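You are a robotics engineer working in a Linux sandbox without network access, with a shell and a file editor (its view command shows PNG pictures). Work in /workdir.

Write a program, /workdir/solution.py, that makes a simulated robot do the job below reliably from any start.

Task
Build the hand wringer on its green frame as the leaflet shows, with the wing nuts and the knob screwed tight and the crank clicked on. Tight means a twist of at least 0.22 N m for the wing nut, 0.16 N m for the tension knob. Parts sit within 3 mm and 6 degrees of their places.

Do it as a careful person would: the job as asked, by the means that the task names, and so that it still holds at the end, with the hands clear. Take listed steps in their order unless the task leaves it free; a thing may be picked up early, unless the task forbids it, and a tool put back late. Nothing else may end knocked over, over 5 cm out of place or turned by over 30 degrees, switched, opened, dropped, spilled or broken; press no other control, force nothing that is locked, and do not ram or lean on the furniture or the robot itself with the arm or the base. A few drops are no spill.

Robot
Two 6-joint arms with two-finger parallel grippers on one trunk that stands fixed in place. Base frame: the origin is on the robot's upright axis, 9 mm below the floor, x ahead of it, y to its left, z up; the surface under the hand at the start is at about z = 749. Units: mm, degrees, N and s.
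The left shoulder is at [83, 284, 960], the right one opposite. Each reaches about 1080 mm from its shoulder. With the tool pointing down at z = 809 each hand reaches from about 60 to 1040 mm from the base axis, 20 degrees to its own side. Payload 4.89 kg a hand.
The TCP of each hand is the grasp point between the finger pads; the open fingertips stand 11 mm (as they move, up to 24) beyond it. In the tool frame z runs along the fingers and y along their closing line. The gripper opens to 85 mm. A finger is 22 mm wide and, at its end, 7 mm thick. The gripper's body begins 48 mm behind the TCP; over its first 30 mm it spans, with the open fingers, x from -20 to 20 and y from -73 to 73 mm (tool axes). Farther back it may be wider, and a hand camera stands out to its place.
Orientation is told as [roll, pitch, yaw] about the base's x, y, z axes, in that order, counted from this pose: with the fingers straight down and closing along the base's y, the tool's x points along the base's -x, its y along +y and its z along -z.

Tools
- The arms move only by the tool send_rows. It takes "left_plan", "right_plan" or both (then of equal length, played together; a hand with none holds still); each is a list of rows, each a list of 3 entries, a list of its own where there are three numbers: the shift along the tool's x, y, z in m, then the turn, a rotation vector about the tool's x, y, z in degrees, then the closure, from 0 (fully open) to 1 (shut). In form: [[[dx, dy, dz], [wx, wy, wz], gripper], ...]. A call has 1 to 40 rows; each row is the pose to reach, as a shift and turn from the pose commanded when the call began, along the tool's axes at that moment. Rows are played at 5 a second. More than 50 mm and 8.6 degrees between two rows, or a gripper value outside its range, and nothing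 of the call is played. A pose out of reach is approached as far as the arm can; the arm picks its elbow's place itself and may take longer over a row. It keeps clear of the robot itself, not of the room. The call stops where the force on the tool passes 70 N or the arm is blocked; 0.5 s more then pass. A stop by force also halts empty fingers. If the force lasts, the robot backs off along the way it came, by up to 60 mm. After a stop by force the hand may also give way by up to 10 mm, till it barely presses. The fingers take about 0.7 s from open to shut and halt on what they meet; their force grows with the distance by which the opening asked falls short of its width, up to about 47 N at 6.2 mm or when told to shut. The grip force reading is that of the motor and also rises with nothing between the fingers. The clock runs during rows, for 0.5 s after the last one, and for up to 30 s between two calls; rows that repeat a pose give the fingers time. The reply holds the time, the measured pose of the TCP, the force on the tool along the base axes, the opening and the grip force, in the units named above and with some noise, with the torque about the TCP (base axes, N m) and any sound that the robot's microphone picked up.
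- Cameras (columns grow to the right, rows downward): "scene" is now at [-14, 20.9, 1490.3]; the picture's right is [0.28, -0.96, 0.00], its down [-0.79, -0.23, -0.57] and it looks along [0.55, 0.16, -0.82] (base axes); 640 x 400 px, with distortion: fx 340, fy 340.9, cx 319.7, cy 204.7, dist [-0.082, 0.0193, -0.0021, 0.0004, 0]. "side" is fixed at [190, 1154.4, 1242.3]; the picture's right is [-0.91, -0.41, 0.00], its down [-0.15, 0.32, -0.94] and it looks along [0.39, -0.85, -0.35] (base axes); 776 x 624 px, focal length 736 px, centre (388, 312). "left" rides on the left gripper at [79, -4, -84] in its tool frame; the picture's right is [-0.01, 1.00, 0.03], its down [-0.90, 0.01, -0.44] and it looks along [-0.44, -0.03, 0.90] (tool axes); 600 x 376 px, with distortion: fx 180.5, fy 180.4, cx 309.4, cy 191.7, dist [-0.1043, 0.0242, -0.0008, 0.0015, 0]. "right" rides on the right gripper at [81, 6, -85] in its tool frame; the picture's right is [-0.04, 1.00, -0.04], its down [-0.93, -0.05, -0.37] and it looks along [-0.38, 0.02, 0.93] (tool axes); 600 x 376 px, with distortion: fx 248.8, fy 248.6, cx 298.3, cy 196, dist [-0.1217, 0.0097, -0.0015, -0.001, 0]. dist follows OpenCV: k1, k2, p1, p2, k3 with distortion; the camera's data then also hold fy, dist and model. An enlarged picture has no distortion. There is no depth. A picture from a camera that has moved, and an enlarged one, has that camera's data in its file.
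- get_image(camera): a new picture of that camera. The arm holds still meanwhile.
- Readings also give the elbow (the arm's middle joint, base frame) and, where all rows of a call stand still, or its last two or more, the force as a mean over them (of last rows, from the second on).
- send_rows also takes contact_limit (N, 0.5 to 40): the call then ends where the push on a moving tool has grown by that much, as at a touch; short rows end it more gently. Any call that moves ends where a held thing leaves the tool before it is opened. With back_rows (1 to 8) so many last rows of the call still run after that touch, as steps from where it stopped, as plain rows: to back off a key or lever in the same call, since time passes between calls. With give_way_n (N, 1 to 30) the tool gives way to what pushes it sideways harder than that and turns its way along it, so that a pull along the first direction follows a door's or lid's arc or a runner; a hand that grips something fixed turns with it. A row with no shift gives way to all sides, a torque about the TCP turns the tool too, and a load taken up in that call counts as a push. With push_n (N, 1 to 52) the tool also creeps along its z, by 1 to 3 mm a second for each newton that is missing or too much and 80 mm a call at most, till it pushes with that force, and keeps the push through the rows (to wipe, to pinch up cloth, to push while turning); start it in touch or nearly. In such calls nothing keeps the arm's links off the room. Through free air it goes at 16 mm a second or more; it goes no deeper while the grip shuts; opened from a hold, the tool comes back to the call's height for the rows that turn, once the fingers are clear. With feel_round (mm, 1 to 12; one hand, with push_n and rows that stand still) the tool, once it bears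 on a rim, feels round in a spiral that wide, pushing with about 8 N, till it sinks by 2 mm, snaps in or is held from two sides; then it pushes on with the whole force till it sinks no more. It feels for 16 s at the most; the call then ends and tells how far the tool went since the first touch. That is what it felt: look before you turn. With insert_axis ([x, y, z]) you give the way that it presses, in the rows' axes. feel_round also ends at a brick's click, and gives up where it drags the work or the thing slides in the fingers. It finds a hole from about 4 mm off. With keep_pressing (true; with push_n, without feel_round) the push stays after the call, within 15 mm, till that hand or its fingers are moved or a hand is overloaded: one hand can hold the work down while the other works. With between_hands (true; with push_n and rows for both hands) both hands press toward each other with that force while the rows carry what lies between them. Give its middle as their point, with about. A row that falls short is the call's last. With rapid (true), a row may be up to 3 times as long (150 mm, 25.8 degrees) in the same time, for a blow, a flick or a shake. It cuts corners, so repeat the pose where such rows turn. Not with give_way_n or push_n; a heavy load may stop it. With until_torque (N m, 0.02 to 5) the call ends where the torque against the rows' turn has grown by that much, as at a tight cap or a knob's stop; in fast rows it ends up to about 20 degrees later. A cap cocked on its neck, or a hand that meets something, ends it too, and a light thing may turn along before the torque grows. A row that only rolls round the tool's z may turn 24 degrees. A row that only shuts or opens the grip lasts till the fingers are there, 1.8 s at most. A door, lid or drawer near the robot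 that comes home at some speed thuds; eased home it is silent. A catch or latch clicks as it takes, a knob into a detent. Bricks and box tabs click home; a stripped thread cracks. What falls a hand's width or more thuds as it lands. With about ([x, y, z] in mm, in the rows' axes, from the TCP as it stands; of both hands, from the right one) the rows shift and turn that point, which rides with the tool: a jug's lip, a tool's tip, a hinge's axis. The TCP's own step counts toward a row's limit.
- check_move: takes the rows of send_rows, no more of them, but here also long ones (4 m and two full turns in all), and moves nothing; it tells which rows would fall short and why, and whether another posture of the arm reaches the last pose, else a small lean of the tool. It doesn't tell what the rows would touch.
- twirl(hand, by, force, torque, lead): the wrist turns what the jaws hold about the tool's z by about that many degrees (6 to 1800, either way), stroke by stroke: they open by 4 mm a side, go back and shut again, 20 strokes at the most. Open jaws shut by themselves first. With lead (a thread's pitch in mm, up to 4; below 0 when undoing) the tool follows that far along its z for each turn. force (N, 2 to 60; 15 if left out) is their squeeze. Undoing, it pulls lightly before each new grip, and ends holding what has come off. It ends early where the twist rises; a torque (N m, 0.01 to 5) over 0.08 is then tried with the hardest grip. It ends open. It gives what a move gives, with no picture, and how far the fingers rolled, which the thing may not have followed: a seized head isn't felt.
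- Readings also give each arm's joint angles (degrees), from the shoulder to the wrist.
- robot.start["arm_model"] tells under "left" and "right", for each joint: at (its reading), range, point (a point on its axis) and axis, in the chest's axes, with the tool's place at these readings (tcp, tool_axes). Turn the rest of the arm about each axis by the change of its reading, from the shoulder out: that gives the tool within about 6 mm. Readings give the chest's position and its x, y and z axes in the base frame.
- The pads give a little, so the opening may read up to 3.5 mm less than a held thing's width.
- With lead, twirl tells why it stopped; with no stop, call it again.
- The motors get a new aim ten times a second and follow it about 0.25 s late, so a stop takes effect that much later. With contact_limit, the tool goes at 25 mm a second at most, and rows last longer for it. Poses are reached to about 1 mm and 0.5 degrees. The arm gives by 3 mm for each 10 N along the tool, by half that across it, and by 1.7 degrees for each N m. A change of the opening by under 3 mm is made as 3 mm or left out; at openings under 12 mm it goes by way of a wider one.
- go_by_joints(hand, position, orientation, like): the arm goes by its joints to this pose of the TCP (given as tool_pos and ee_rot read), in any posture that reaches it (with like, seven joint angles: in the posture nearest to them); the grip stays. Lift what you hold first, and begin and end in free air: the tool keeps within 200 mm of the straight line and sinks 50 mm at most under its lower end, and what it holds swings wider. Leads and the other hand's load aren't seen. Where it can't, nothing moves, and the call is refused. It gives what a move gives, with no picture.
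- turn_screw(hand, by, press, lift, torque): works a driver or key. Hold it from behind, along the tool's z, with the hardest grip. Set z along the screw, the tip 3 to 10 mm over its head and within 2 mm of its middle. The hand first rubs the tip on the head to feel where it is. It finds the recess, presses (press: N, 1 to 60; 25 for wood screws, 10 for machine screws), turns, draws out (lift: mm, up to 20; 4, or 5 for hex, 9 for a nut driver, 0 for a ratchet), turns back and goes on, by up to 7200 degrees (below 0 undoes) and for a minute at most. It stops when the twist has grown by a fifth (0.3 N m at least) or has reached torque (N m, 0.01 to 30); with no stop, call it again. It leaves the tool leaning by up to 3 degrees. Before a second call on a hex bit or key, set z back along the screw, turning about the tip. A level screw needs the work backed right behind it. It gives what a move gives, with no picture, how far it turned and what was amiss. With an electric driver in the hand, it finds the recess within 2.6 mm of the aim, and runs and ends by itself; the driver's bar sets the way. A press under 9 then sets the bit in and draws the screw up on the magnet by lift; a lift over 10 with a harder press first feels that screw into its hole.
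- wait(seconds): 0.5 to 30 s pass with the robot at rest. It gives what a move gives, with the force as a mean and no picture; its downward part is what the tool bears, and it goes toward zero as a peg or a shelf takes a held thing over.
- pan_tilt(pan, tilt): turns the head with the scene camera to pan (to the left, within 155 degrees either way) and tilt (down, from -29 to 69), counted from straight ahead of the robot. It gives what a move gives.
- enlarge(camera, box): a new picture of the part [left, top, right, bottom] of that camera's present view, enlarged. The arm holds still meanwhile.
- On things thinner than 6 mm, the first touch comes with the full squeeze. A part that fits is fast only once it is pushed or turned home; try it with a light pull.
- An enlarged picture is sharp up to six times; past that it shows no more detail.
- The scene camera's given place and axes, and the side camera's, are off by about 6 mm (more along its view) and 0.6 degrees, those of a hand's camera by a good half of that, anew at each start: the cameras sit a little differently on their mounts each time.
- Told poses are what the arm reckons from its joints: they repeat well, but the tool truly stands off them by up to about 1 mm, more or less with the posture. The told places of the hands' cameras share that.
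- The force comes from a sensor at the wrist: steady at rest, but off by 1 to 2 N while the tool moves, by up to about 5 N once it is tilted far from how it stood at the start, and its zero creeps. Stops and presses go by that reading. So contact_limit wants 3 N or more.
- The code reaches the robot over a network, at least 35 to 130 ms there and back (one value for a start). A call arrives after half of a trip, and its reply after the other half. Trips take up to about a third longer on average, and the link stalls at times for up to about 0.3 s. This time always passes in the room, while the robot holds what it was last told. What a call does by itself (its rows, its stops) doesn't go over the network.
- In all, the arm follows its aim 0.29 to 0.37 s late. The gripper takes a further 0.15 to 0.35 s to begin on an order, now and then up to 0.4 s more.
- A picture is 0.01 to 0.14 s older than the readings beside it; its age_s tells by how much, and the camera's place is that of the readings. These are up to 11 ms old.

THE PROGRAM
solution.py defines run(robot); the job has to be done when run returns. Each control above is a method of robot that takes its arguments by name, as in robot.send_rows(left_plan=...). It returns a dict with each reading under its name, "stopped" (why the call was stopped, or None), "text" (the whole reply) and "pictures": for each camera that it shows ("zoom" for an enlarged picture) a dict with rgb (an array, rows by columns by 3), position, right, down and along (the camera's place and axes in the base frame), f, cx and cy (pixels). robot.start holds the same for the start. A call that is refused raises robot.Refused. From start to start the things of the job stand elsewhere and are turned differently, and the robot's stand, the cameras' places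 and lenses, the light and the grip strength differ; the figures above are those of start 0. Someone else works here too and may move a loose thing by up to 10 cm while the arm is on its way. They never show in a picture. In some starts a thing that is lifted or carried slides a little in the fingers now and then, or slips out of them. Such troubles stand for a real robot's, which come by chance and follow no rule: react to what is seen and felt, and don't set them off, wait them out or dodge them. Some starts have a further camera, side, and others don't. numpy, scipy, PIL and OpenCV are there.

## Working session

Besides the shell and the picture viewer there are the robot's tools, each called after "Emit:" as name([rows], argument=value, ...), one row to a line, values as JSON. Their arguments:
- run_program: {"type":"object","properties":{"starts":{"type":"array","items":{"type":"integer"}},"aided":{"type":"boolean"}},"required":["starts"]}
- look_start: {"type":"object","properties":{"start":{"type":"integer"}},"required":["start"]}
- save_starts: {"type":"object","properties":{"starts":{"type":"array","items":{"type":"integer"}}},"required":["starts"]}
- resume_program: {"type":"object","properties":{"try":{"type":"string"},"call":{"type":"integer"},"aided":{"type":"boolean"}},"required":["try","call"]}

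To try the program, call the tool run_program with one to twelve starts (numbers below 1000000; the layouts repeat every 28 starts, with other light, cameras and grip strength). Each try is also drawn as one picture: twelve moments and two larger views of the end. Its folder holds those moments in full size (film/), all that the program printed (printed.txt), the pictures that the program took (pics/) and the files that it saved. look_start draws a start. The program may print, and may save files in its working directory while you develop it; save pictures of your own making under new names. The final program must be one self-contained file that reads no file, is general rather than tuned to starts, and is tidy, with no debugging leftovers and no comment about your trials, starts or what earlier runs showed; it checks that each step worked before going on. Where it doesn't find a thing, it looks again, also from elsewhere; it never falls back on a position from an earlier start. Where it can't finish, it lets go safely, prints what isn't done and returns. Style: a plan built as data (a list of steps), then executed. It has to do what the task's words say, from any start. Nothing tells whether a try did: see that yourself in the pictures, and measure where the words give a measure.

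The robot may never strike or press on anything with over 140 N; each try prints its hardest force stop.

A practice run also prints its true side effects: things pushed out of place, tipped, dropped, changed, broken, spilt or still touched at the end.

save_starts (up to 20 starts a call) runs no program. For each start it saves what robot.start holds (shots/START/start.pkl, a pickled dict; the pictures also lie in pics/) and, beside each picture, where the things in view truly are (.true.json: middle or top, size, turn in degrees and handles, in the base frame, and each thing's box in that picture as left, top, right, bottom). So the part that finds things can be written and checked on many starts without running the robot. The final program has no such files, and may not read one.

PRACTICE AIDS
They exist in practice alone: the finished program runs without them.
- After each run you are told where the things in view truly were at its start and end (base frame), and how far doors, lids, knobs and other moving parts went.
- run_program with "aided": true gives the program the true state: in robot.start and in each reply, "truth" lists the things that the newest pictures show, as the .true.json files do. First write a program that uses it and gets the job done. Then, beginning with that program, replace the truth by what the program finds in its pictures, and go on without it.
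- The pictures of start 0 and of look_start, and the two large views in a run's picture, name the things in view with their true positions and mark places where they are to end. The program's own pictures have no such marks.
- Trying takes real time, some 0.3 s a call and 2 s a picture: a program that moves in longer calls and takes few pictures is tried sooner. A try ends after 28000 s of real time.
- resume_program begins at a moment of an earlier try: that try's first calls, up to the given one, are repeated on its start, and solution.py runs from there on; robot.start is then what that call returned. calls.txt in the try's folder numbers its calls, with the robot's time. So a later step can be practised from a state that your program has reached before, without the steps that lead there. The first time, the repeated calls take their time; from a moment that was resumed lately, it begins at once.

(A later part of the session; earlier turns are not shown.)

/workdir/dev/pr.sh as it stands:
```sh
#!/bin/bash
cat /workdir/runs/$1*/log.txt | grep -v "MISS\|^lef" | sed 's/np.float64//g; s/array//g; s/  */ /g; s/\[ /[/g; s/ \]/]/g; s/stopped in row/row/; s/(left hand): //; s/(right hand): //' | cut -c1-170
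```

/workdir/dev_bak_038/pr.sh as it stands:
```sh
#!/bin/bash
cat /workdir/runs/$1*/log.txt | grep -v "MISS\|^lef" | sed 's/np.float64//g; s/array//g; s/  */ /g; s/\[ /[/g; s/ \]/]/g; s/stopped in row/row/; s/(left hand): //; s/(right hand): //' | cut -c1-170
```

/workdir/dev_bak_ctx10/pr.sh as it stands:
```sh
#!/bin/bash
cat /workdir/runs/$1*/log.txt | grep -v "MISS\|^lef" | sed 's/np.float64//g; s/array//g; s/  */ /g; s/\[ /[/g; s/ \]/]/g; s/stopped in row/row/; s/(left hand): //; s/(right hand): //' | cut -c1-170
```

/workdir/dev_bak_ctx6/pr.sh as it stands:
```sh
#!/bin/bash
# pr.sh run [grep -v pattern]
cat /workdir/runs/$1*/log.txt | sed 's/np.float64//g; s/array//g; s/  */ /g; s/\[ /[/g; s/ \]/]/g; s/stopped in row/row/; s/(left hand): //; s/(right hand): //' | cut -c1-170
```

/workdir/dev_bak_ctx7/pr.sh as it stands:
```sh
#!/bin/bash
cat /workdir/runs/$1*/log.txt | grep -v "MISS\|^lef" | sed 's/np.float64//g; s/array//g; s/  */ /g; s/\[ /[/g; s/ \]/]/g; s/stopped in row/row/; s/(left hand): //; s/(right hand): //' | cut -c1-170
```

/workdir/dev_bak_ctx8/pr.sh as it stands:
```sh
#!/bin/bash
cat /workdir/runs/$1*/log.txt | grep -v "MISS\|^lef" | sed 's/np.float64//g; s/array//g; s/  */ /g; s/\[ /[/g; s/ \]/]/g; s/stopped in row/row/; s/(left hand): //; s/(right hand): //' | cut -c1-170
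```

Emit:
run_program(starts=[237,238,239,240,241,242,243,244], aided=true)

```text
start 237: the program ran to its end; ended at 1295 s after 588 calls; force stops 0; side effects: none; picture: runs/039_start237/film.png
truly, at the start (base frame, mm): drip pan middle [428.0, 300.0, 745.0], turned -81.0 degrees; pale bearing block middle [612.0, 77.0, 745.0], turned 177.0 degrees; dark bearing block middle [274.0, 592.0, 751.0], turned 155.0 degrees; coil spring middle [343.0, 13.0, 748.0], turned -123.0 degrees; feed board middle [565.0, -16.0, 740.0], turned -3.0 degrees; pale bearing block middle [415.0, 141.0, 745.0], turned -18.0 degrees; dark bearing block middle [349.0, 614.0, 751.0], turned -2.0 degrees; coil spring middle [299.0, 144.0, 748.0], turned 83.0 degrees; feed board middle [562.0, -99.0, 740.0], turned 6.0 degrees; grey roller middle [528.0, 669.0, 765.0], turned 96.0 degrees; white roller middle [507.0, 748.0, 765.0], turned 95.0 degrees; pressure bar middle [527.0, 596.0, 740.0], turned 0.0 degrees; top bridge middle [316.0, 330.0, 744.0], turned -90.0 degrees; gear guard middle [585.0, 494.0, 788.0], turned 169.0 degrees; wing nut middle [479.0, -203.0, 743.0], turned 79.0 degrees; wing nut middle [630.0, 148.0, 743.0], turned 65.0 degrees
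truly, at the end (base frame, mm): drip pan middle [531.0, 329.0, 753.0], turned 96.0 degrees; pale bearing block middle [519.0, 433.0, 803.0], turned -84.0 degrees; dark bearing block middle [543.0, 224.0, 879.0], turned 96.0 degrees; coil spring middle [542.0, 224.0, 899.0], turned -72.0 degrees; feed board middle [592.0, 334.0, 820.0], turned -84.0 degrees; pale bearing block middle [542.0, 224.0, 803.0], turned 96.0 degrees; dark bearing block middle [519.0, 433.0, 879.0], turned -84.0 degrees; coil spring middle [519.0, 433.0, 899.0], turned 119.0 degrees; feed board middle [471.0, 322.0, 820.0], turned 96.0 degrees; grey roller middle [531.0, 327.0, 816.0], turned 6.0 degrees; white roller middle [531.0, 337.0, 861.0], turned 6.0 degrees; pressure bar middle [531.0, 329.0, 919.0], turned -84.0 degrees; top bridge middle [530.0, 328.0, 942.0], turned -84.0 degrees; gear guard middle [517.0, 460.0, 838.0], turned -84.0 degrees; wing nut middle [494.0, 430.0, 955.0], turned -177.0 degrees; wing nut middle [568.0, 226.0, 955.0], turned 92.0 degrees
Fitting the pale bearing block: the pale bearing block has to be taken in another way.
Fitting the top bridge: the top bridge has to be taken in another way.
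The wringer is built.

start 238: the program ran to its end; ended at 1407 s after 622 calls; force stops 0; side effects: none; picture: runs/039_start238/film.png
truly, at the start (base frame, mm): drip pan middle [690.0, 285.0, 752.0], turned -98.0 degrees; pale bearing block middle [661.0, 49.0, 753.0], turned 32.0 degrees; dark bearing block middle [580.0, -16.0, 758.0], turned 12.0 degrees; coil spring middle [658.0, -31.0, 755.0], turned 147.0 degrees; feed board middle [802.0, -60.0, 747.0], turned -22.0 degrees; pale bearing block middle [726.0, 409.0, 753.0], turned -35.0 degrees; dark bearing block middle [665.0, 119.0, 758.0], turned 148.0 degrees; coil spring middle [590.0, 57.0, 755.0], turned -122.0 degrees; feed board middle [787.0, -146.0, 747.0], turned -9.0 degrees; grey roller middle [711.0, 613.0, 772.0], turned 83.0 degrees; white roller middle [711.0, 693.0, 772.0], turned 83.0 degrees; pressure bar middle [843.0, 465.0, 747.0], turned -2.0 degrees; top bridge middle [556.0, 276.0, 751.0], turned -96.0 degrees; gear guard middle [600.0, 446.0, 795.0], turned -3.0 degrees; wing nut middle [650.0, 489.0, 750.0], turned 17.0 degrees; wing nut middle [571.0, -207.0, 750.0], turned 77.0 degrees
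truly, at the end (base frame, mm): drip pan middle [782.0, 268.0, 760.0], turned -94.0 degrees; pale bearing block middle [789.0, 373.0, 811.0], turned 86.0 degrees; dark bearing block middle [789.0, 373.0, 886.0], turned 86.0 degrees; coil spring middle [774.0, 164.0, 906.0], turned 157.0 degrees; feed board middle [842.0, 264.0, 827.0], turned -94.0 degrees; pale bearing block middle [773.0, 164.0, 811.0], turned -94.0 degrees; dark bearing block middle [773.0, 164.0, 886.0], turned 86.0 degrees; coil spring middle [788.0, 373.0, 906.0], turned -112.0 degrees; feed board middle [720.0, 273.0, 827.0], turned 86.0 degrees; grey roller middle [782.0, 266.0, 823.0], turned -4.0 degrees; white roller middle [783.0, 276.0, 868.0], turned -4.0 degrees; pressure bar middle [781.0, 268.0, 926.0], turned 86.0 degrees; top bridge middle [781.0, 268.0, 949.0], turned -94.0 degrees; gear guard middle [791.0, 400.0, 845.0], turned -94.0 degrees; wing nut middle [799.0, 161.0, 962.0], turned -100.0 degrees; wing nut middle [763.0, 375.0, 962.0], turned -68.0 degrees
The wringer is built.

start 239: the program ran to its end; ended at 1246 s after 555 calls; force stops 0; side effects: none; picture: runs/039_start239/film.png
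truly, at the start (base frame, mm): drip pan middle [525.0, 44.0, 751.0], turned -85.0 degrees; pale bearing block middle [493.0, 224.0, 751.0], turned -43.0 degrees; dark bearing block middle [415.0, -29.0, 757.0], turned 135.0 degrees; coil spring middle [552.0, 173.0, 754.0], turned 3.0 degrees; feed board middle [692.0, -105.0, 746.0], turned -91.0 degrees; pale bearing block middle [475.0, -192.0, 751.0], turned -52.0 degrees; dark bearing block middle [523.0, -272.0, 757.0], turned -23.0 degrees; coil spring middle [465.0, -346.0, 754.0], turned -3.0 degrees; feed board middle [750.0, 344.0, 746.0], turned 175.0 degrees; grey roller middle [604.0, 513.0, 771.0], turned 62.0 degrees; white roller middle [633.0, 588.0, 771.0], turned 62.0 degrees; pressure bar middle [605.0, -369.0, 746.0], turned -163.0 degrees; top bridge middle [410.0, 138.0, 750.0], turned -89.0 degrees; gear guard middle [468.0, 308.0, 794.0], turned -139.0 degrees; wing nut middle [424.0, -131.0, 749.0], turned -2.0 degrees; wing nut middle [554.0, 277.0, 749.0], turned -106.0 degrees
truly, at the end (base frame, mm): drip pan middle [646.0, 124.0, 759.0], turned -95.0 degrees; pale bearing block middle [654.0, 229.0, 809.0], turned 85.0 degrees; dark bearing block middle [654.0, 229.0, 885.0], turned 85.0 degrees; coil spring middle [653.0, 228.0, 905.0], turned -17.0 degrees; feed board middle [705.0, 118.0, 826.0], turned -95.0 degrees; pale bearing block middle [635.0, 20.0, 809.0], turned -95.0 degrees; dark bearing block middle [634.0, 20.0, 885.0], turned -95.0 degrees; coil spring middle [634.0, 19.0, 905.0], turned -6.0 degrees; feed board middle [584.0, 129.0, 826.0], turned 85.0 degrees; grey roller middle [645.0, 122.0, 822.0], turned -5.0 degrees; white roller middle [646.0, 131.0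, 867.0], turned -5.0 degrees; pressure bar middle [645.0, 123.0, 925.0], turned -95.0 degrees; top bridge middle [645.0, 124.0, 948.0], turned -95.0 degrees; gear guard middle [657.0, 256.0, 844.0], turned -95.0 degrees; wing nut middle [661.0, 17.0, 961.0], turned 139.0 degrees; wing nut middle [628.0, 231.0, 961.0], turned -69.0 degrees
Fitting the pale bearing block: the fingers did not close on the pale bearing block.
The wringer is built.

start 240: the program ran to its end; ended at 1448 s after 657 calls; force stops 0; side effects: none; picture: runs/039_start240/film.png
truly, at the start (base frame, mm): drip pan middle [378.0, 194.0, 744.0], turned -85.0 degrees; pale bearing block middle [419.0, 35.0, 745.0], turned 5.0 degrees; dark bearing block middle [227.0, 467.0, 750.0], turned 92.0 degrees; coil spring middle [276.0, -124.0, 747.0], turned -35.0 degrees; feed board middle [531.0, -154.0, 739.0], turned 17.0 degrees; pale bearing block middle [399.0, -19.0, 745.0], turned -170.0 degrees; dark bearing block middle [469.0, 362.0, 750.0], turned 13.0 degrees; coil spring middle [299.0, -76.0, 747.0], turned -68.0 degrees; feed board middle [499.0, -271.0, 739.0], turned 4.0 degrees; grey roller middle [521.0, 466.0, 764.0], turned 103.0 degrees; white roller middle [493.0, 542.0, 764.0], turned 103.0 degrees; pressure bar middle [312.0, 700.0, 739.0], turned 179.0 degrees; top bridge middle [292.0, 107.0, 743.0], turned -90.0 degrees; gear guard middle [251.0, 336.0, 787.0], turned -31.0 degrees; wing nut middle [576.0, 32.0, 742.0], turned 90.0 degrees; wing nut middle [461.0, -341.0, 742.0], turned 118.0 degrees
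truly, at the end (base frame, mm): drip pan middle [504.0, 183.0, 752.0], turned 95.0 degrees; pale bearing block middle [494.0, 289.0, 803.0], turned 95.0 degrees; dark bearing block middle [513.0, 79.0, 878.0], turned 95.0 degrees; coil spring middle [512.0, 80.0, 898.0], turned -74.0 degrees; feed board middle [443.0, 178.0, 819.0], turned 95.0 degrees; pale bearing block middle [513.0, 79.0, 803.0], turned -85.0 degrees; dark bearing block middle [495.0, 289.0, 878.0], turned 95.0 degrees; coil spring middle [494.0, 289.0, 898.0], turned -3.0 degrees; feed board middle [565.0, 189.0, 819.0], turned 95.0 degrees; grey roller middle [505.0, 182.0, 815.0], turned 5.0 degrees; white roller middle [504.0, 192.0, 861.0], turned 5.0 degrees; pressure bar middle [504.0, 184.0, 918.0], turned 95.0 degrees; top bridge middle [503.0, 184.0, 941.0], turned -85.0 degrees; gear guard middle [492.0, 316.0, 837.0], turned -85.0 degrees; wing nut middle [539.0, 81.0, 954.0], turned -109.0 degrees; wing nut middle [469.0, 286.0, 954.0], turned 160.0 degrees
The wringer is built.

start 241: the program ran to its end; ended at 1717 s after 705 calls; force stops 0; side effects: none; picture: runs/039_start241/film.png
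truly, at the start (base frame, mm): drip pan middle [462.0, 112.0, 747.0], turned -92.0 degrees; pale bearing block middle [522.0, 159.0, 747.0], turned -61.0 degrees; dark bearing block middle [609.0, -74.0, 753.0], turned -107.0 degrees; coil spring middle [533.0, 111.0, 750.0], turned -159.0 degrees; feed board middle [584.0, -284.0, 742.0], turned -14.0 degrees; pale bearing block middle [363.0, -369.0, 747.0], turned -61.0 degrees; dark bearing block middle [448.0, -120.0, 753.0], turned -106.0 degrees; coil spring middle [323.0, -170.0, 750.0], turned -35.0 degrees; feed board middle [623.0, 365.0, 742.0], turned -175.0 degrees; grey roller middle [489.0, 475.0, 767.0], turned 97.0 degrees; white roller middle [469.0, 554.0, 767.0], turned 97.0 degrees; pressure bar middle [556.0, -359.0, 742.0], turned 172.0 degrees; top bridge middle [380.0, 162.0, 746.0], turned -91.0 degrees; gear guard middle [500.0, 276.0, 790.0], turned 159.0 degrees; wing nut middle [668.0, 166.0, 745.0], turned 146.0 degrees; wing nut middle [676.0, 5.0, 745.0], turned -10.0 degrees
truly, at the end (base frame, mm): drip pan middle [590.0, 119.0, 755.0], turned 87.0 degrees; pale bearing block middle [582.0, 15.0, 805.0], turned -93.0 degrees; dark bearing block middle [595.0, 225.0, 881.0], turned -93.0 degrees; coil spring middle [583.0, 14.0, 901.0], turned -148.0 degrees; feed board middle [650.0, 116.0, 822.0], turned 87.0 degrees; pale bearing block middle [594.0, 225.0, 805.0], turned -93.0 degrees; dark bearing block middle [583.0, 15.0, 881.0], turned -93.0 degrees; coil spring middle [595.0, 225.0, 901.0], turned 23.0 degrees; feed board middle [528.0, 123.0, 822.0], turned 87.0 degrees; grey roller middle [590.0, 118.0, 817.0], turned -3.0 degrees; white roller middle [589.0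, 128.0, 863.0], turned -3.0 degrees; pressure bar middle [590.0, 119.0, 921.0], turned -93.0 degrees; top bridge middle [590.0, 120.0, 944.0], turned -93.0 degrees; gear guard middle [597.0, 253.0, 840.0], turned -93.0 degrees; wing nut middle [609.0, 13.0, 957.0], turned -101.0 degrees; wing nut middle [569.0, 226.0, 957.0], turned 113.0 degrees
Fitting the top bridge: the top bridge slipped from the fingers.
Fitting the wing nut: no clear way for the right arm.
Fitting the wing nut: the wing nut slipped from the fingers.
Fitting the feed board: the feed board slipped from the fingers.
Fitting the feed board: the feed board slipped from the fingers.
The wringer is built.

start 242: the program ran to its end; ended at 277 s after 113 calls; force stops 0; side effects: none; picture: runs/039_start242/film.png
truly, at the start (base frame, mm): drip pan middle [435.0, 230.0, 749.0], turned -84.0 degrees; pale bearing block middle [457.0, -78.0, 749.0], turned -62.0 degrees; dark bearing block middle [340.0, 44.0, 755.0], turned 95.0 degrees; coil spring middle [351.0, 444.0, 752.0], turned -160.0 degrees; feed board middle [609.0, -119.0, 744.0], turned -3.0 degrees; pale bearing block middle [364.0, -45.0, 749.0], turned 21.0 degrees; dark bearing block middle [707.0, 6.0, 755.0], turned -138.0 degrees; coil spring middle [490.0, 92.0, 752.0], turned 122.0 degrees; feed board middle [617.0, -244.0, 744.0], turned 170.0 degrees; grey roller middle [643.0, 623.0, 768.0], turned 111.0 degrees; white roller middle [605.0, 694.0, 768.0], turned 111.0 degrees; pressure bar middle [732.0, 398.0, 744.0], turned 12.0 degrees; top bridge middle [344.0, 229.0, 748.0], turned -87.0 degrees; gear guard middle [474.0, 457.0, 792.0], turned 152.0 degrees; wing nut middle [445.0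, -249.0, 747.0], turned -152.0 degrees; wing nut middle [417.0, 564.0, 747.0], turned 49.0 degrees
truly, at the end (base frame, mm): drip pan middle [560.0, 265.0, 762.0], turned -16.0 degrees; pale bearing block middle [457.0, -78.0, 749.0], turned -62.0 degrees; dark bearing block middle [340.0, 44.0, 755.0], turned 95.0 degrees; coil spring middle [351.0, 444.0, 752.0], turned -160.0 degrees; feed board middle [609.0, -119.0, 744.0], turned -3.0 degrees; pale bearing block middle [364.0, -45.0, 749.0], turned 21.0 degrees; dark bearing block middle [707.0, 6.0, 755.0], turned -138.0 degrees; coil spring middle [490.0, 92.0, 752.0], turned 122.0 degrees; feed board middle [617.0, -244.0, 744.0], turned 170.0 degrees; grey roller middle [643.0, 623.0, 768.0], turned 111.0 degrees; white roller middle [605.0, 694.0, 768.0], turned 111.0 degrees; pressure bar middle [732.0, 398.0, 744.0], turned 12.0 degrees; top bridge middle [344.0, 229.0, 748.0], turned -87.0 degrees; gear guard middle [474.0, 457.0, 792.0], turned 152.0 degrees; wing nut middle [445.0, -249.0, 747.0], turned -152.0 degrees; wing nut middle [417.0, 564.0, 747.0], turned 49.0 degrees
Fitting the drip pan: the drip pan slipped from the fingers.
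Fitting the drip pan: the drip pan slipped from the fingers.
Fitting the drip pan: no hand gets to the place of the drip pan.
Fitting the drip pan: no hand gets to the place of the drip pan.
Fitting the drip pan: no hand gets to the place of the drip pan.
Fitting the drip pan: no hand gets to the place of the drip pan.
Fitting the drip pan: no hand gets to the place of the drip pan.
Fitting the drip pan: no hand gets to the place of the drip pan.
Fitting the drip pan: no hand gets to the place of the drip pan.
Fitting the drip pan: no hand gets to the place of the drip pan.
Fitting the drip pan: no hand gets to the place of the drip pan.
Fitting the drip pan: no hand gets to the place of the drip pan.
Fitting the drip pan: no hand gets to the place of the drip pan.
Fitting the drip pan: no hand gets to the place of the drip pan.
SKIPPED drip pan
Not fitted: drip pan, pale bearing block, pale bearing block, grey roller, white roller, dark bearing block, dark bearing block, coil spring, coil spring, pressure bar, gear guard, top bridge, wing nut, wing nut, tension knob, feed board, feed board, crank.

start 243: the program ran to its end; ended at 1221 s after 573 calls; force stops 0; side effects: none; picture: runs/039_start243/film.png
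truly, at the start (base frame, mm): drip pan middle [495.0, 187.0, 757.0], turned -104.0 degrees; pale bearing block middle [542.0, 420.0, 758.0], turned -153.0 degrees; dark bearing block middle [465.0, -196.0, 763.0], turned -71.0 degrees; coil spring middle [727.0, 78.0, 760.0], turned 123.0 degrees; feed board middle [577.0, -88.0, 752.0], turned -13.0 degrees; pale bearing block middle [766.0, 376.0, 758.0], turned -94.0 degrees; dark bearing block middle [550.0, -146.0, 763.0], turned 84.0 degrees; coil spring middle [391.0, 2.0, 760.0], turned -150.0 degrees; feed board middle [595.0, -255.0, 752.0], turned -153.0 degrees; grey roller middle [685.0, 615.0, 777.0], turned 66.0 degrees; white roller middle [708.0, 693.0, 777.0], turned 66.0 degrees; pressure bar middle [590.0, 479.0, 752.0], turned -21.0 degrees; top bridge middle [413.0, 266.0, 756.0], turned -104.0 degrees; gear guard middle [429.0, 631.0, 800.0], turned -7.0 degrees; wing nut middle [430.0, 65.0, 755.0], turned -95.0 degrees; wing nut middle [713.0, 0.0, 755.0], turned -26.0 degrees
truly, at the end (base frame, mm): drip pan middle [615.0, 249.0, 765.0], turned -94.0 degrees; pale bearing block middle [623.0, 354.0, 816.0], turned 85.0 degrees; dark bearing block middle [607.0, 145.0, 891.0], turned -95.0 degrees; coil spring middle [607.0, 145.0, 911.0], turned 89.0 degrees; feed board middle [555.0, 254.0, 832.0], turned 85.0 degrees; pale bearing block middle [606.0, 145.0, 816.0], turned -95.0 degrees; dark bearing block middle [624.0, 354.0, 891.0], turned 85.0 degrees; coil spring middle [623.0, 354.0, 911.0], turned -124.0 degrees; feed board middle [675.0, 244.0, 832.0], turned -95.0 degrees; grey roller middle [616.0, 247.0, 828.0], turned -5.0 degrees; white roller middle [615.0, 256.0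, 873.0], turned -5.0 degrees; pressure bar middle [615.0, 250.0, 931.0], turned 85.0 degrees; top bridge middle [616.0, 248.0, 954.0], turned -95.0 degrees; gear guard middle [625.0, 382.0, 850.0], turned -95.0 degrees; wing nut middle [633.0, 142.0, 967.0], turned -59.0 degrees; wing nut middle [597.0, 355.0, 967.0], turned -70.0 degrees
Fitting the dark bearing block: the fingers did not close on the dark bearing block.
Fitting the gear guard: the gear guard has to be taken in another way.
The wringer is built.

start 244: the program ran to its end; ended at 1445 s after 669 calls; force stops 0; side effects: none; picture: runs/039_start244/film.png
truly, at the start (base frame, mm): drip pan middle [561.0, 247.0, 754.0], turned -84.0 degrees; pale bearing block middle [555.0, 560.0, 755.0], turned 143.0 degrees; dark bearing block middle [559.0, 54.0, 760.0], turned -2.0 degrees; coil spring middle [617.0, 92.0, 757.0], turned 22.0 degrees; feed board middle [791.0, -83.0, 749.0], turned 11.0 degrees; pale bearing block middle [804.0, 432.0, 755.0], turned 94.0 degrees; dark bearing block middle [683.0, 412.0, 760.0], turned 121.0 degrees; coil spring middle [807.0, 123.0, 757.0], turned -69.0 degrees; feed board middle [862.0, -215.0, 749.0], turned -86.0 degrees; grey roller middle [779.0, 614.0, 774.0], turned 103.0 degrees; white roller middle [751.0, 690.0, 774.0], turned 103.0 degrees; pressure bar middle [747.0, 534.0, 749.0], turned 2.0 degrees; top bridge middle [646.0, 235.0, 753.0], turned -82.0 degrees; gear guard middle [542.0, 432.0, 797.0], turned 29.0 degrees; wing nut middle [662.0, -9.0, 752.0], turned 52.0 degrees; wing nut middle [761.0, -176.0, 752.0], turned -78.0 degrees
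truly, at the end (base frame, mm): drip pan middle [783.0, 264.0, 762.0], turned 95.0 degrees; pale bearing block middle [773.0, 370.0, 813.0], turned 95.0 degrees; dark bearing block middle [774.0, 370.0, 888.0], turned 95.0 degrees; coil spring middle [774.0, 370.0, 908.0], turned -2.0 degrees; feed board middle [724.0, 259.0, 829.0], turned 95.0 degrees; pale bearing block middle [792.0, 161.0, 813.0], turned 95.0 degrees; dark bearing block middle [793.0, 161.0, 888.0], turned -85.0 degrees; feed board middle [843.0, 269.0, 829.0], turned -85.0 degrees; grey roller middle [784.0, 263.0, 825.0], turned 5.0 degrees; white roller middle [783.0, 273.0, 870.0], turned 5.0 degrees; pressure bar middle [784.0, 265.0, 928.0], turned -85.0 degrees; top bridge middle [783.0, 265.0, 951.0], turned -85.0 degrees; gear guard middle [772.0, 398.0, 847.0], turned -85.0 degrees; wing nut middle [818.0, 162.0, 964.0], turned 90.0 degrees; wing nut middle [748.0, 367.0, 964.0], turned 106.0 degrees; tension knob middle [783.0, 265.0, 966.0], turned -137.0 degrees
Fitting the drip pan: the drip pan slipped from the fingers.
Fitting the pressure bar: the pressure bar slipped from the fingers.
Fitting the wing nut: the wing nut slipped from the fingers.
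The wringer is built.
```

```bash
cd /workdir/dev; ./pr.sh 039_start242 | head -60; ls ../runs/039_start242 | head -60
```

```text
pads left 0.89 [3.58 -3.03 5.36 0.04 0.34 -0.1]
frame view left 0.83 0 [563.27 264.58 736.92 -0.23 0.02 0.89]
pads left 0.97 [3.7 -3.07 5.42 0.02 0.31 -0.06]
frame view left 0.91 0 [563.7 266.03 737.24 0.05 -0.02 0.71]
frame view left 0.86 0 [563.25 265.98 737.18 0.07 0.11 0.75]
frame view left 0.87 0 [562.25 265.25 737.61 0. 0.35 0.62]
pads right 0.97 [-0.21 0.9 1.72 0.03 0.16 0.29]
frame view right 0.86 0 [563.05 267.23 737.58 0.15 -0.07 0.68]
frame view right 0.8 0 [563.27 266.29 738.16 0.11 0.07 0.81]
frame view right 0.8 0 [563.95 266.18 737.8 0.01 0.05 0.85]
frame view right 0.84 0 [564.34 265.55 737.83 -0.06 -0.01 0.81]
calibrated [3.77 -2.93 5.34 0.07 0.25 -0.14 -0.13 1.08 1.6 0.17 0.14 0.34] 2.07 [564.34 265.55 737.83 0. 0. 0.81]
leaflet [((0.82), ([766.21, -90.37, 1.26]))]
survey [] []
SURVEY 39 87.5 160 36
 locate drip pan left 0.97 [0.11 0.16 -0.17 0. -0. -0.01]
 grip False 52.0 52 [-0.4 -0.47 -0.52 0.11 -0.11 -0.15] [-2.1 -0.5 6.]
 locate drip pan left 0.85 [0.08 -0.67 0.14 -0. 0. -0.1]
== drip pan left 0.0 release at 0.0
 in hand [0.84, 0.84, 0.74, 0.84, 0.84, 0.85] 0.92 [-0.34 -0.12 -0.55 -0. -0.04 -0.15 0.19] TRUE[0.2 0. 0.2]
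 in hand [0.82, 0.82, 0.82, 0.82, 0.82, 0.82] 0.88 [-0.12 0.03 0.05 0.04 0.02 -0.03 0.08] TRUE[0.1 -0.2 0.1]
 guide 0.95 [0.2 -0.26 -0.09 -0. 0. 0.01]
 SLIP 52 row 18 the held thing left the tool; 41.2 52.0 [564.1 288. 798.2] [129.47 58.88 50.35]
Fitting the drip pan: the drip pan slipped from the fingers.
 in guides 0.89 [1.06 0.66 2.38 -0.05 -5.54 -1.23] TRUE[-0.4 -0.3 0.5]
 locate drip pan left 0.99 [-0.25 -0.04 0.07 0. 0. -0.07]
 grip False 52.0 52 [-0.33 0.32 -0.61 0.04 -0.02 0.04] [-0.9 0. 0.9]
 locate drip pan left 0.9 [0. -0.09 0.44 -0.02 0. 0.05]
== drip pan left 0.0 release at 0.0
 HEARD 68 thud
 SLIP 68 row 17 the held thing left the tool; 0.0 52.0 [562.9 266.1 1009.6] [-0.74 -0.31 250.58]
Fitting the drip pan: the drip pan slipped from the fingers.
 in guides 0.16 [-1.33 -0.15 40.86 -1.19 -2.21 -1.3] TRUE[-1.7 -0.7 -35.]
 sightings drip pan [((0.82), [564.0, 263.0]), ((0.82), [566.0, 263.0]), ((0.54), [599.0, 253.0]), ((0.53), [600.0, 253.0]), ((0.14), [439.0, 18.0])]
 best pose [(0, (0.22), (0.56), [0.0, 1.0, 0.0]), (34, (0.5), (0.64), [-0.0, 0.0, 1.0]), (50, (0.48), (0.66), [0.0, 0.0, 1.0]), (123, (0.67), (0.65), [0.0, 0.0, -1.0]), (
 inspect drip pan 0.73 0.73 [560.26 265.22 760.86] [0. -0. 1.] TRUE[-0.3 -0.2 1.1]
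Fitting the drip pan: no hand gets to the place of the drip pan.
Fitting the drip pan: no hand gets to the place of the drip pan.
Fitting the drip pan: no hand gets to the place of the drip pan.
Fitting the drip pan: no hand gets to the place of the drip pan.
Fitting the drip pan: no hand gets to the place of the drip pan.
Fitting the drip pan: no hand gets to the place of the drip pan.
Fitting the drip pan: no hand gets to the place of the drip pan.
Fitting the drip pan: no hand gets to the place of the drip pan.
Fitting the drip pan: no hand gets to the place of the drip pan.
Fitting the drip pan: no hand gets to the place of the drip pan.
Fitting the drip pan: no hand gets to the place of the drip pan.
Fitting the drip pan: no hand gets to the place of the drip pan.
SKIPPED drip pan
Not fitted: drip pan, pale bearing block, pale bearing block, grey roller, white roller, dark bearing block, dark bearing block, coil spring, coil spring, pressure bar, g
calls.txt
cases.pkl
d041_locate_drip_pan.jpg
d045_locate_drip_pan.jpg
d048_held_drip_pan.jpg
d050_held_drip_pan.jpg
d060_guides_drip_pan.jpg
d062_locate_drip_pan.jpg
d066_locate_drip_pan.jpg
d076_guides_drip_pan.jpg
d086_inspect_drip_pan.jpg
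film
film.png
guides.pkl
inspect.pkl
log.txt
pics
printed.txt
solution.py
state_cal.pkl
sweep.pkl
```

View /workdir/runs/039_start242/film.png

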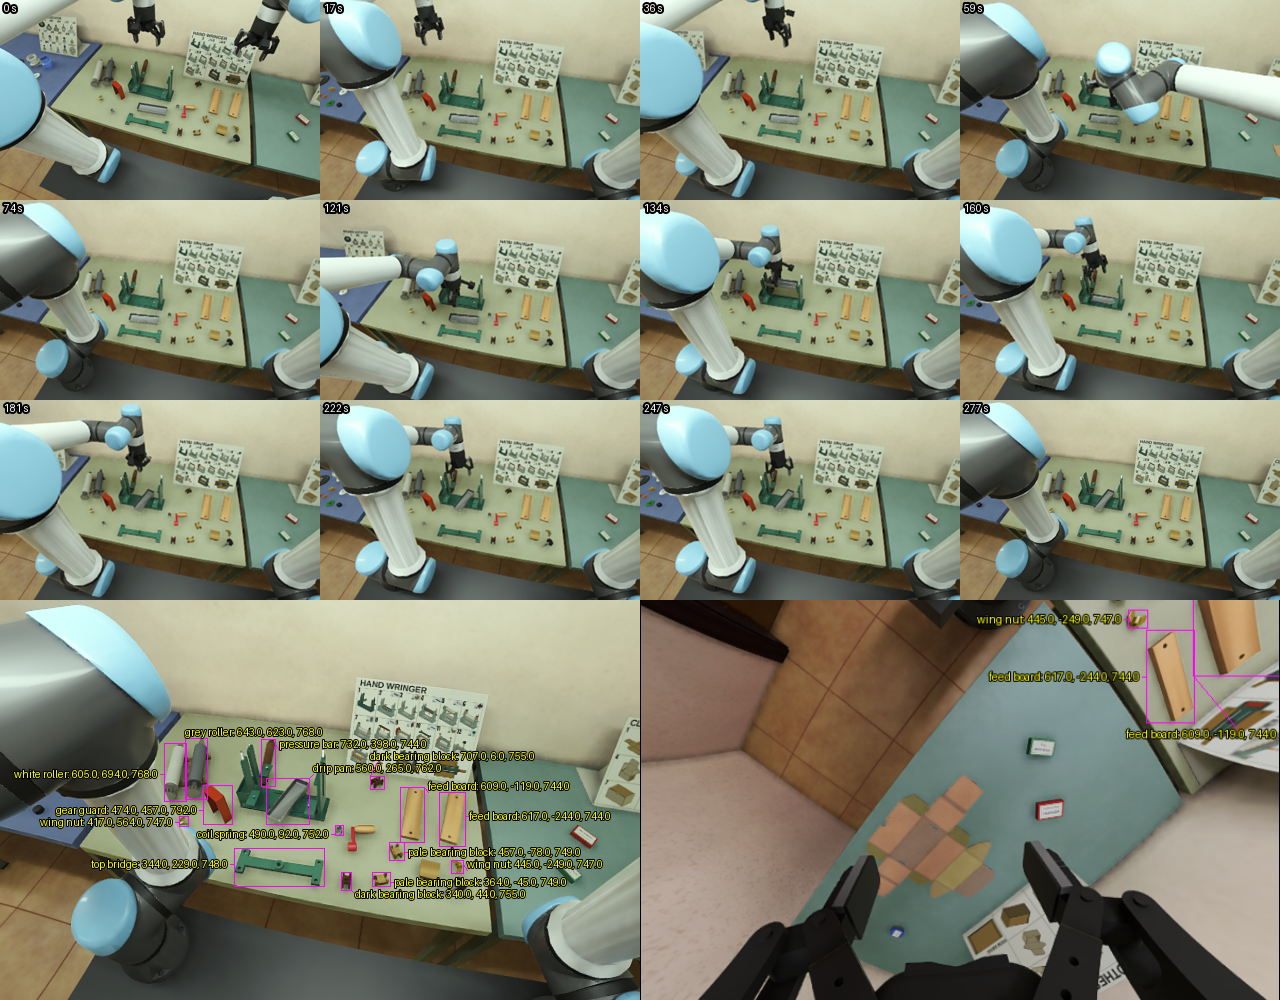

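View /workdir/runs/039_start244/film.png

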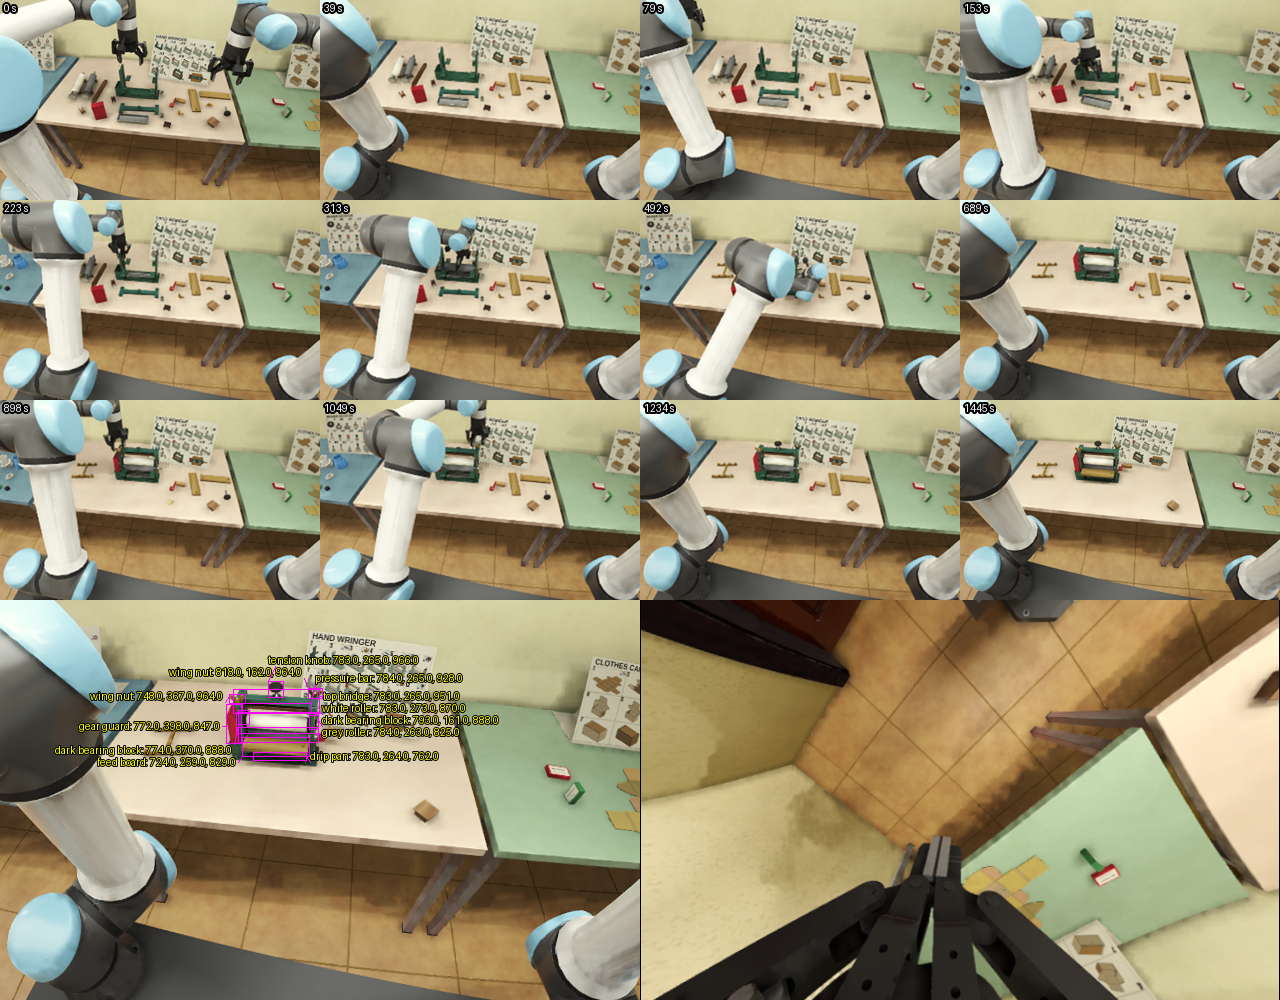

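```bash
cd /workdir/dev; grep -A8 "== coil" ../runs/039_start244/log.txt | cut -c1-170; python3 near.py 039 2>&1 | cut -c1-200 | tail -60; grep -h SLIP ../runs/039*/log.txt
```

```text
== coil spring left 0.0 release at 0.0
 in hand [0.6, 0.43, 0.47, 0.47, 0.6, 0.68] 0.77 [-0.06 -0.51 -2.26 -0.    0.01 -0.    0.01] TRUE[ 0.1  0.  -1.1]
 guide 0.84 [ 0.09  0.2   0.03 -0.01 -0.   -0.03]
 feed False [ 0.27 -0.62  1.85  0.03  0.09 -0.47] [ 0.27 -0.62  0.  ] [-2.2 -0.6  8.6] None
 let go 31.5 [-0.4 -0.6  0.3] None
 seated 0.66 1.21 [-1.31 -0.35  0.19  0.35  0.13 -0.12] TRUE[-1.  -0.2  0.7]
DONE coil spring 212 471.1 523 73
relay coil spring left 18.4 7.0 4.0 [653.75 425.7  742.33] [0. 0. 1.]
 locate coil spring left 0.69 [-0.93 -0.52  0.13 -0.    0.   -0.  ]
--
== coil spring left 0.0 release at 0.0
 in hand [0.69, 0.51, 0.47, 0.58, 0.69, 0.69] 0.79 [-0.02 -0.29 -0.06 -0.    0.   -0.    1.96] TRUE[0.5 0.5 0.3]
 guide 0.84 [-0.01  0.1   0.24 -0.    0.    0.  ]
 feed False [ 0.23 -0.48  0.19 -0.   -0.02 -0.3 ] [ 0.23 -0.48  0.  ] [-0.7  0.1  3.7] None
 let go 31.2 [-0.5 -0.6  0.4] None
 seated 0.62 0.82 [-0.46 -0.7   0.04 -0.08 -0.19 -0.12] TRUE[-0.3 -0.   0.7]
DONE coil spring 242 541.7 598 83
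 locate pressure bar left 0.92 [-0.03 -0.08 -0.23  0.01  0.    0.28]
 grip False 30.0 30 [ 0.01  0.04  0.13 -0.2  -0.13 -0.  ] [-0.7 -0.7  0.6]
039_237 MISS | cal2.68 | survey [('dark bearing block', (0.44))] [] | coil:seat 0.64/1.3 | T0.35@1.1 | loc wing 0.22 | T0.40@0.8 | T0.25@1.3 | push T -2.43 30N snap
039_238 cal1.62 | coil:seat 0.49/0.86 | coil:seat 0.67/0.83 | T0.35@1.5 | loc wing 0.29 | T0.36@0.4 | loc tension 0.61 | T0.27@1.7 | MISS | MISS | push T -2.2 40N snap
039_239 cal1.81 | coil:seat 0.68/1.89 | loc coil 0.61 | coil:seat 0.58/1.35 | T0.40@0.2 | T0.39@0.1 | T0.27@1.0 | push T -2.34 34N snap
039_240 cal1.97 | survey [('dark bearing block', (0.43))] [] | coil:seat 0.64/1.5 | loc coil 0.51 | T0.35@0.8 | T0.37@0.7 | T0.28@1.3 | push T -2.3 33N snap
039_241 cal2.23 | loc coil 0.53 | coil:seat 0.49/1.41 | coil:seat 0.59/0.64 | gear:hidden | gear:hidden | gear:f(9,9,-1) | SLIP(229 dz47) | SLIP(303 dz47) | T0.38@0.9 | T0.50@-0.2 | T0.27@1.0 | HEARD:
039_242 cal2.07 | SLIP(52 dz50) | HEARD:thud | SLIP(68 dz251)
039_243 cal3.16 | drip:f(3,0) | coil:seat 0.68/0.8 | press:f(6,3,5,2) | gear:guide 0.51 | T0.44@1.4 | T0.41@0.5 | T0.25@1.4 | push T -2.59 33N snap
039_244 cal1.81 | survey [('pale bearing block', (0.45))] [] | SLIP(45 dz223) | loc coil 0.61 | coil:seat 0.66/1.21 | loc coil 0.54 | coil:seat 0.62/0.82 | SLIP(249 dz66) | SLIP(322 dz60) | T0.38@1.4 
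  SLIP 229 stopped in row 3 (left hand): the held thing left the tool;  0.0 27.9 [381.1 161.9 792.7] [ 0.19 -0.61 47.17]
  SLIP 303 stopped in row 2 (right hand): the held thing left the tool; 0.0 40.0 [663.8 -11.2 791.8] [ -7.47 -14.96  47.43]
  SLIP 601 stopped in row 6 (left hand): the held thing left the tool;  0.8 52.0 [ 622.4  365.8 1001.8] [  0.16  -0.35 260.91]
  SLIP 640 stopped in row 3 (right hand): the held thing left the tool; 2.0 52.0 [ 583.3 -283.4  899.2] [ -0.25   0.09 158.12]
  SLIP 52 stopped in row 18 (left hand): the held thing left the tool; 41.2 52.0 [564.1 288.  798.2] [129.47  58.88  50.35]
  SLIP 68 stopped in row 17 (left hand): the held thing left the tool; 0.0 52.0 [ 562.9  266.1 1009.6] [ -0.74  -0.31 250.58]
  SLIP 45 stopped in row 5 (left hand): the held thing left the tool;  7.5 51.9 [563.3 225.5 976.8] [  2.01 -22.09 223.33]
  SLIP 249 stopped in row 3 (left hand): the held thing left the tool;  0.0 30.0 [746.9 534.  814.3] [-0.62  0.05 65.99]
  SLIP 322 stopped in row 3 (right hand): the held thing left the tool; 28.8 39.9 [671.3 -16.4 811.9] [ 8.72 -7.92 60.36]
```

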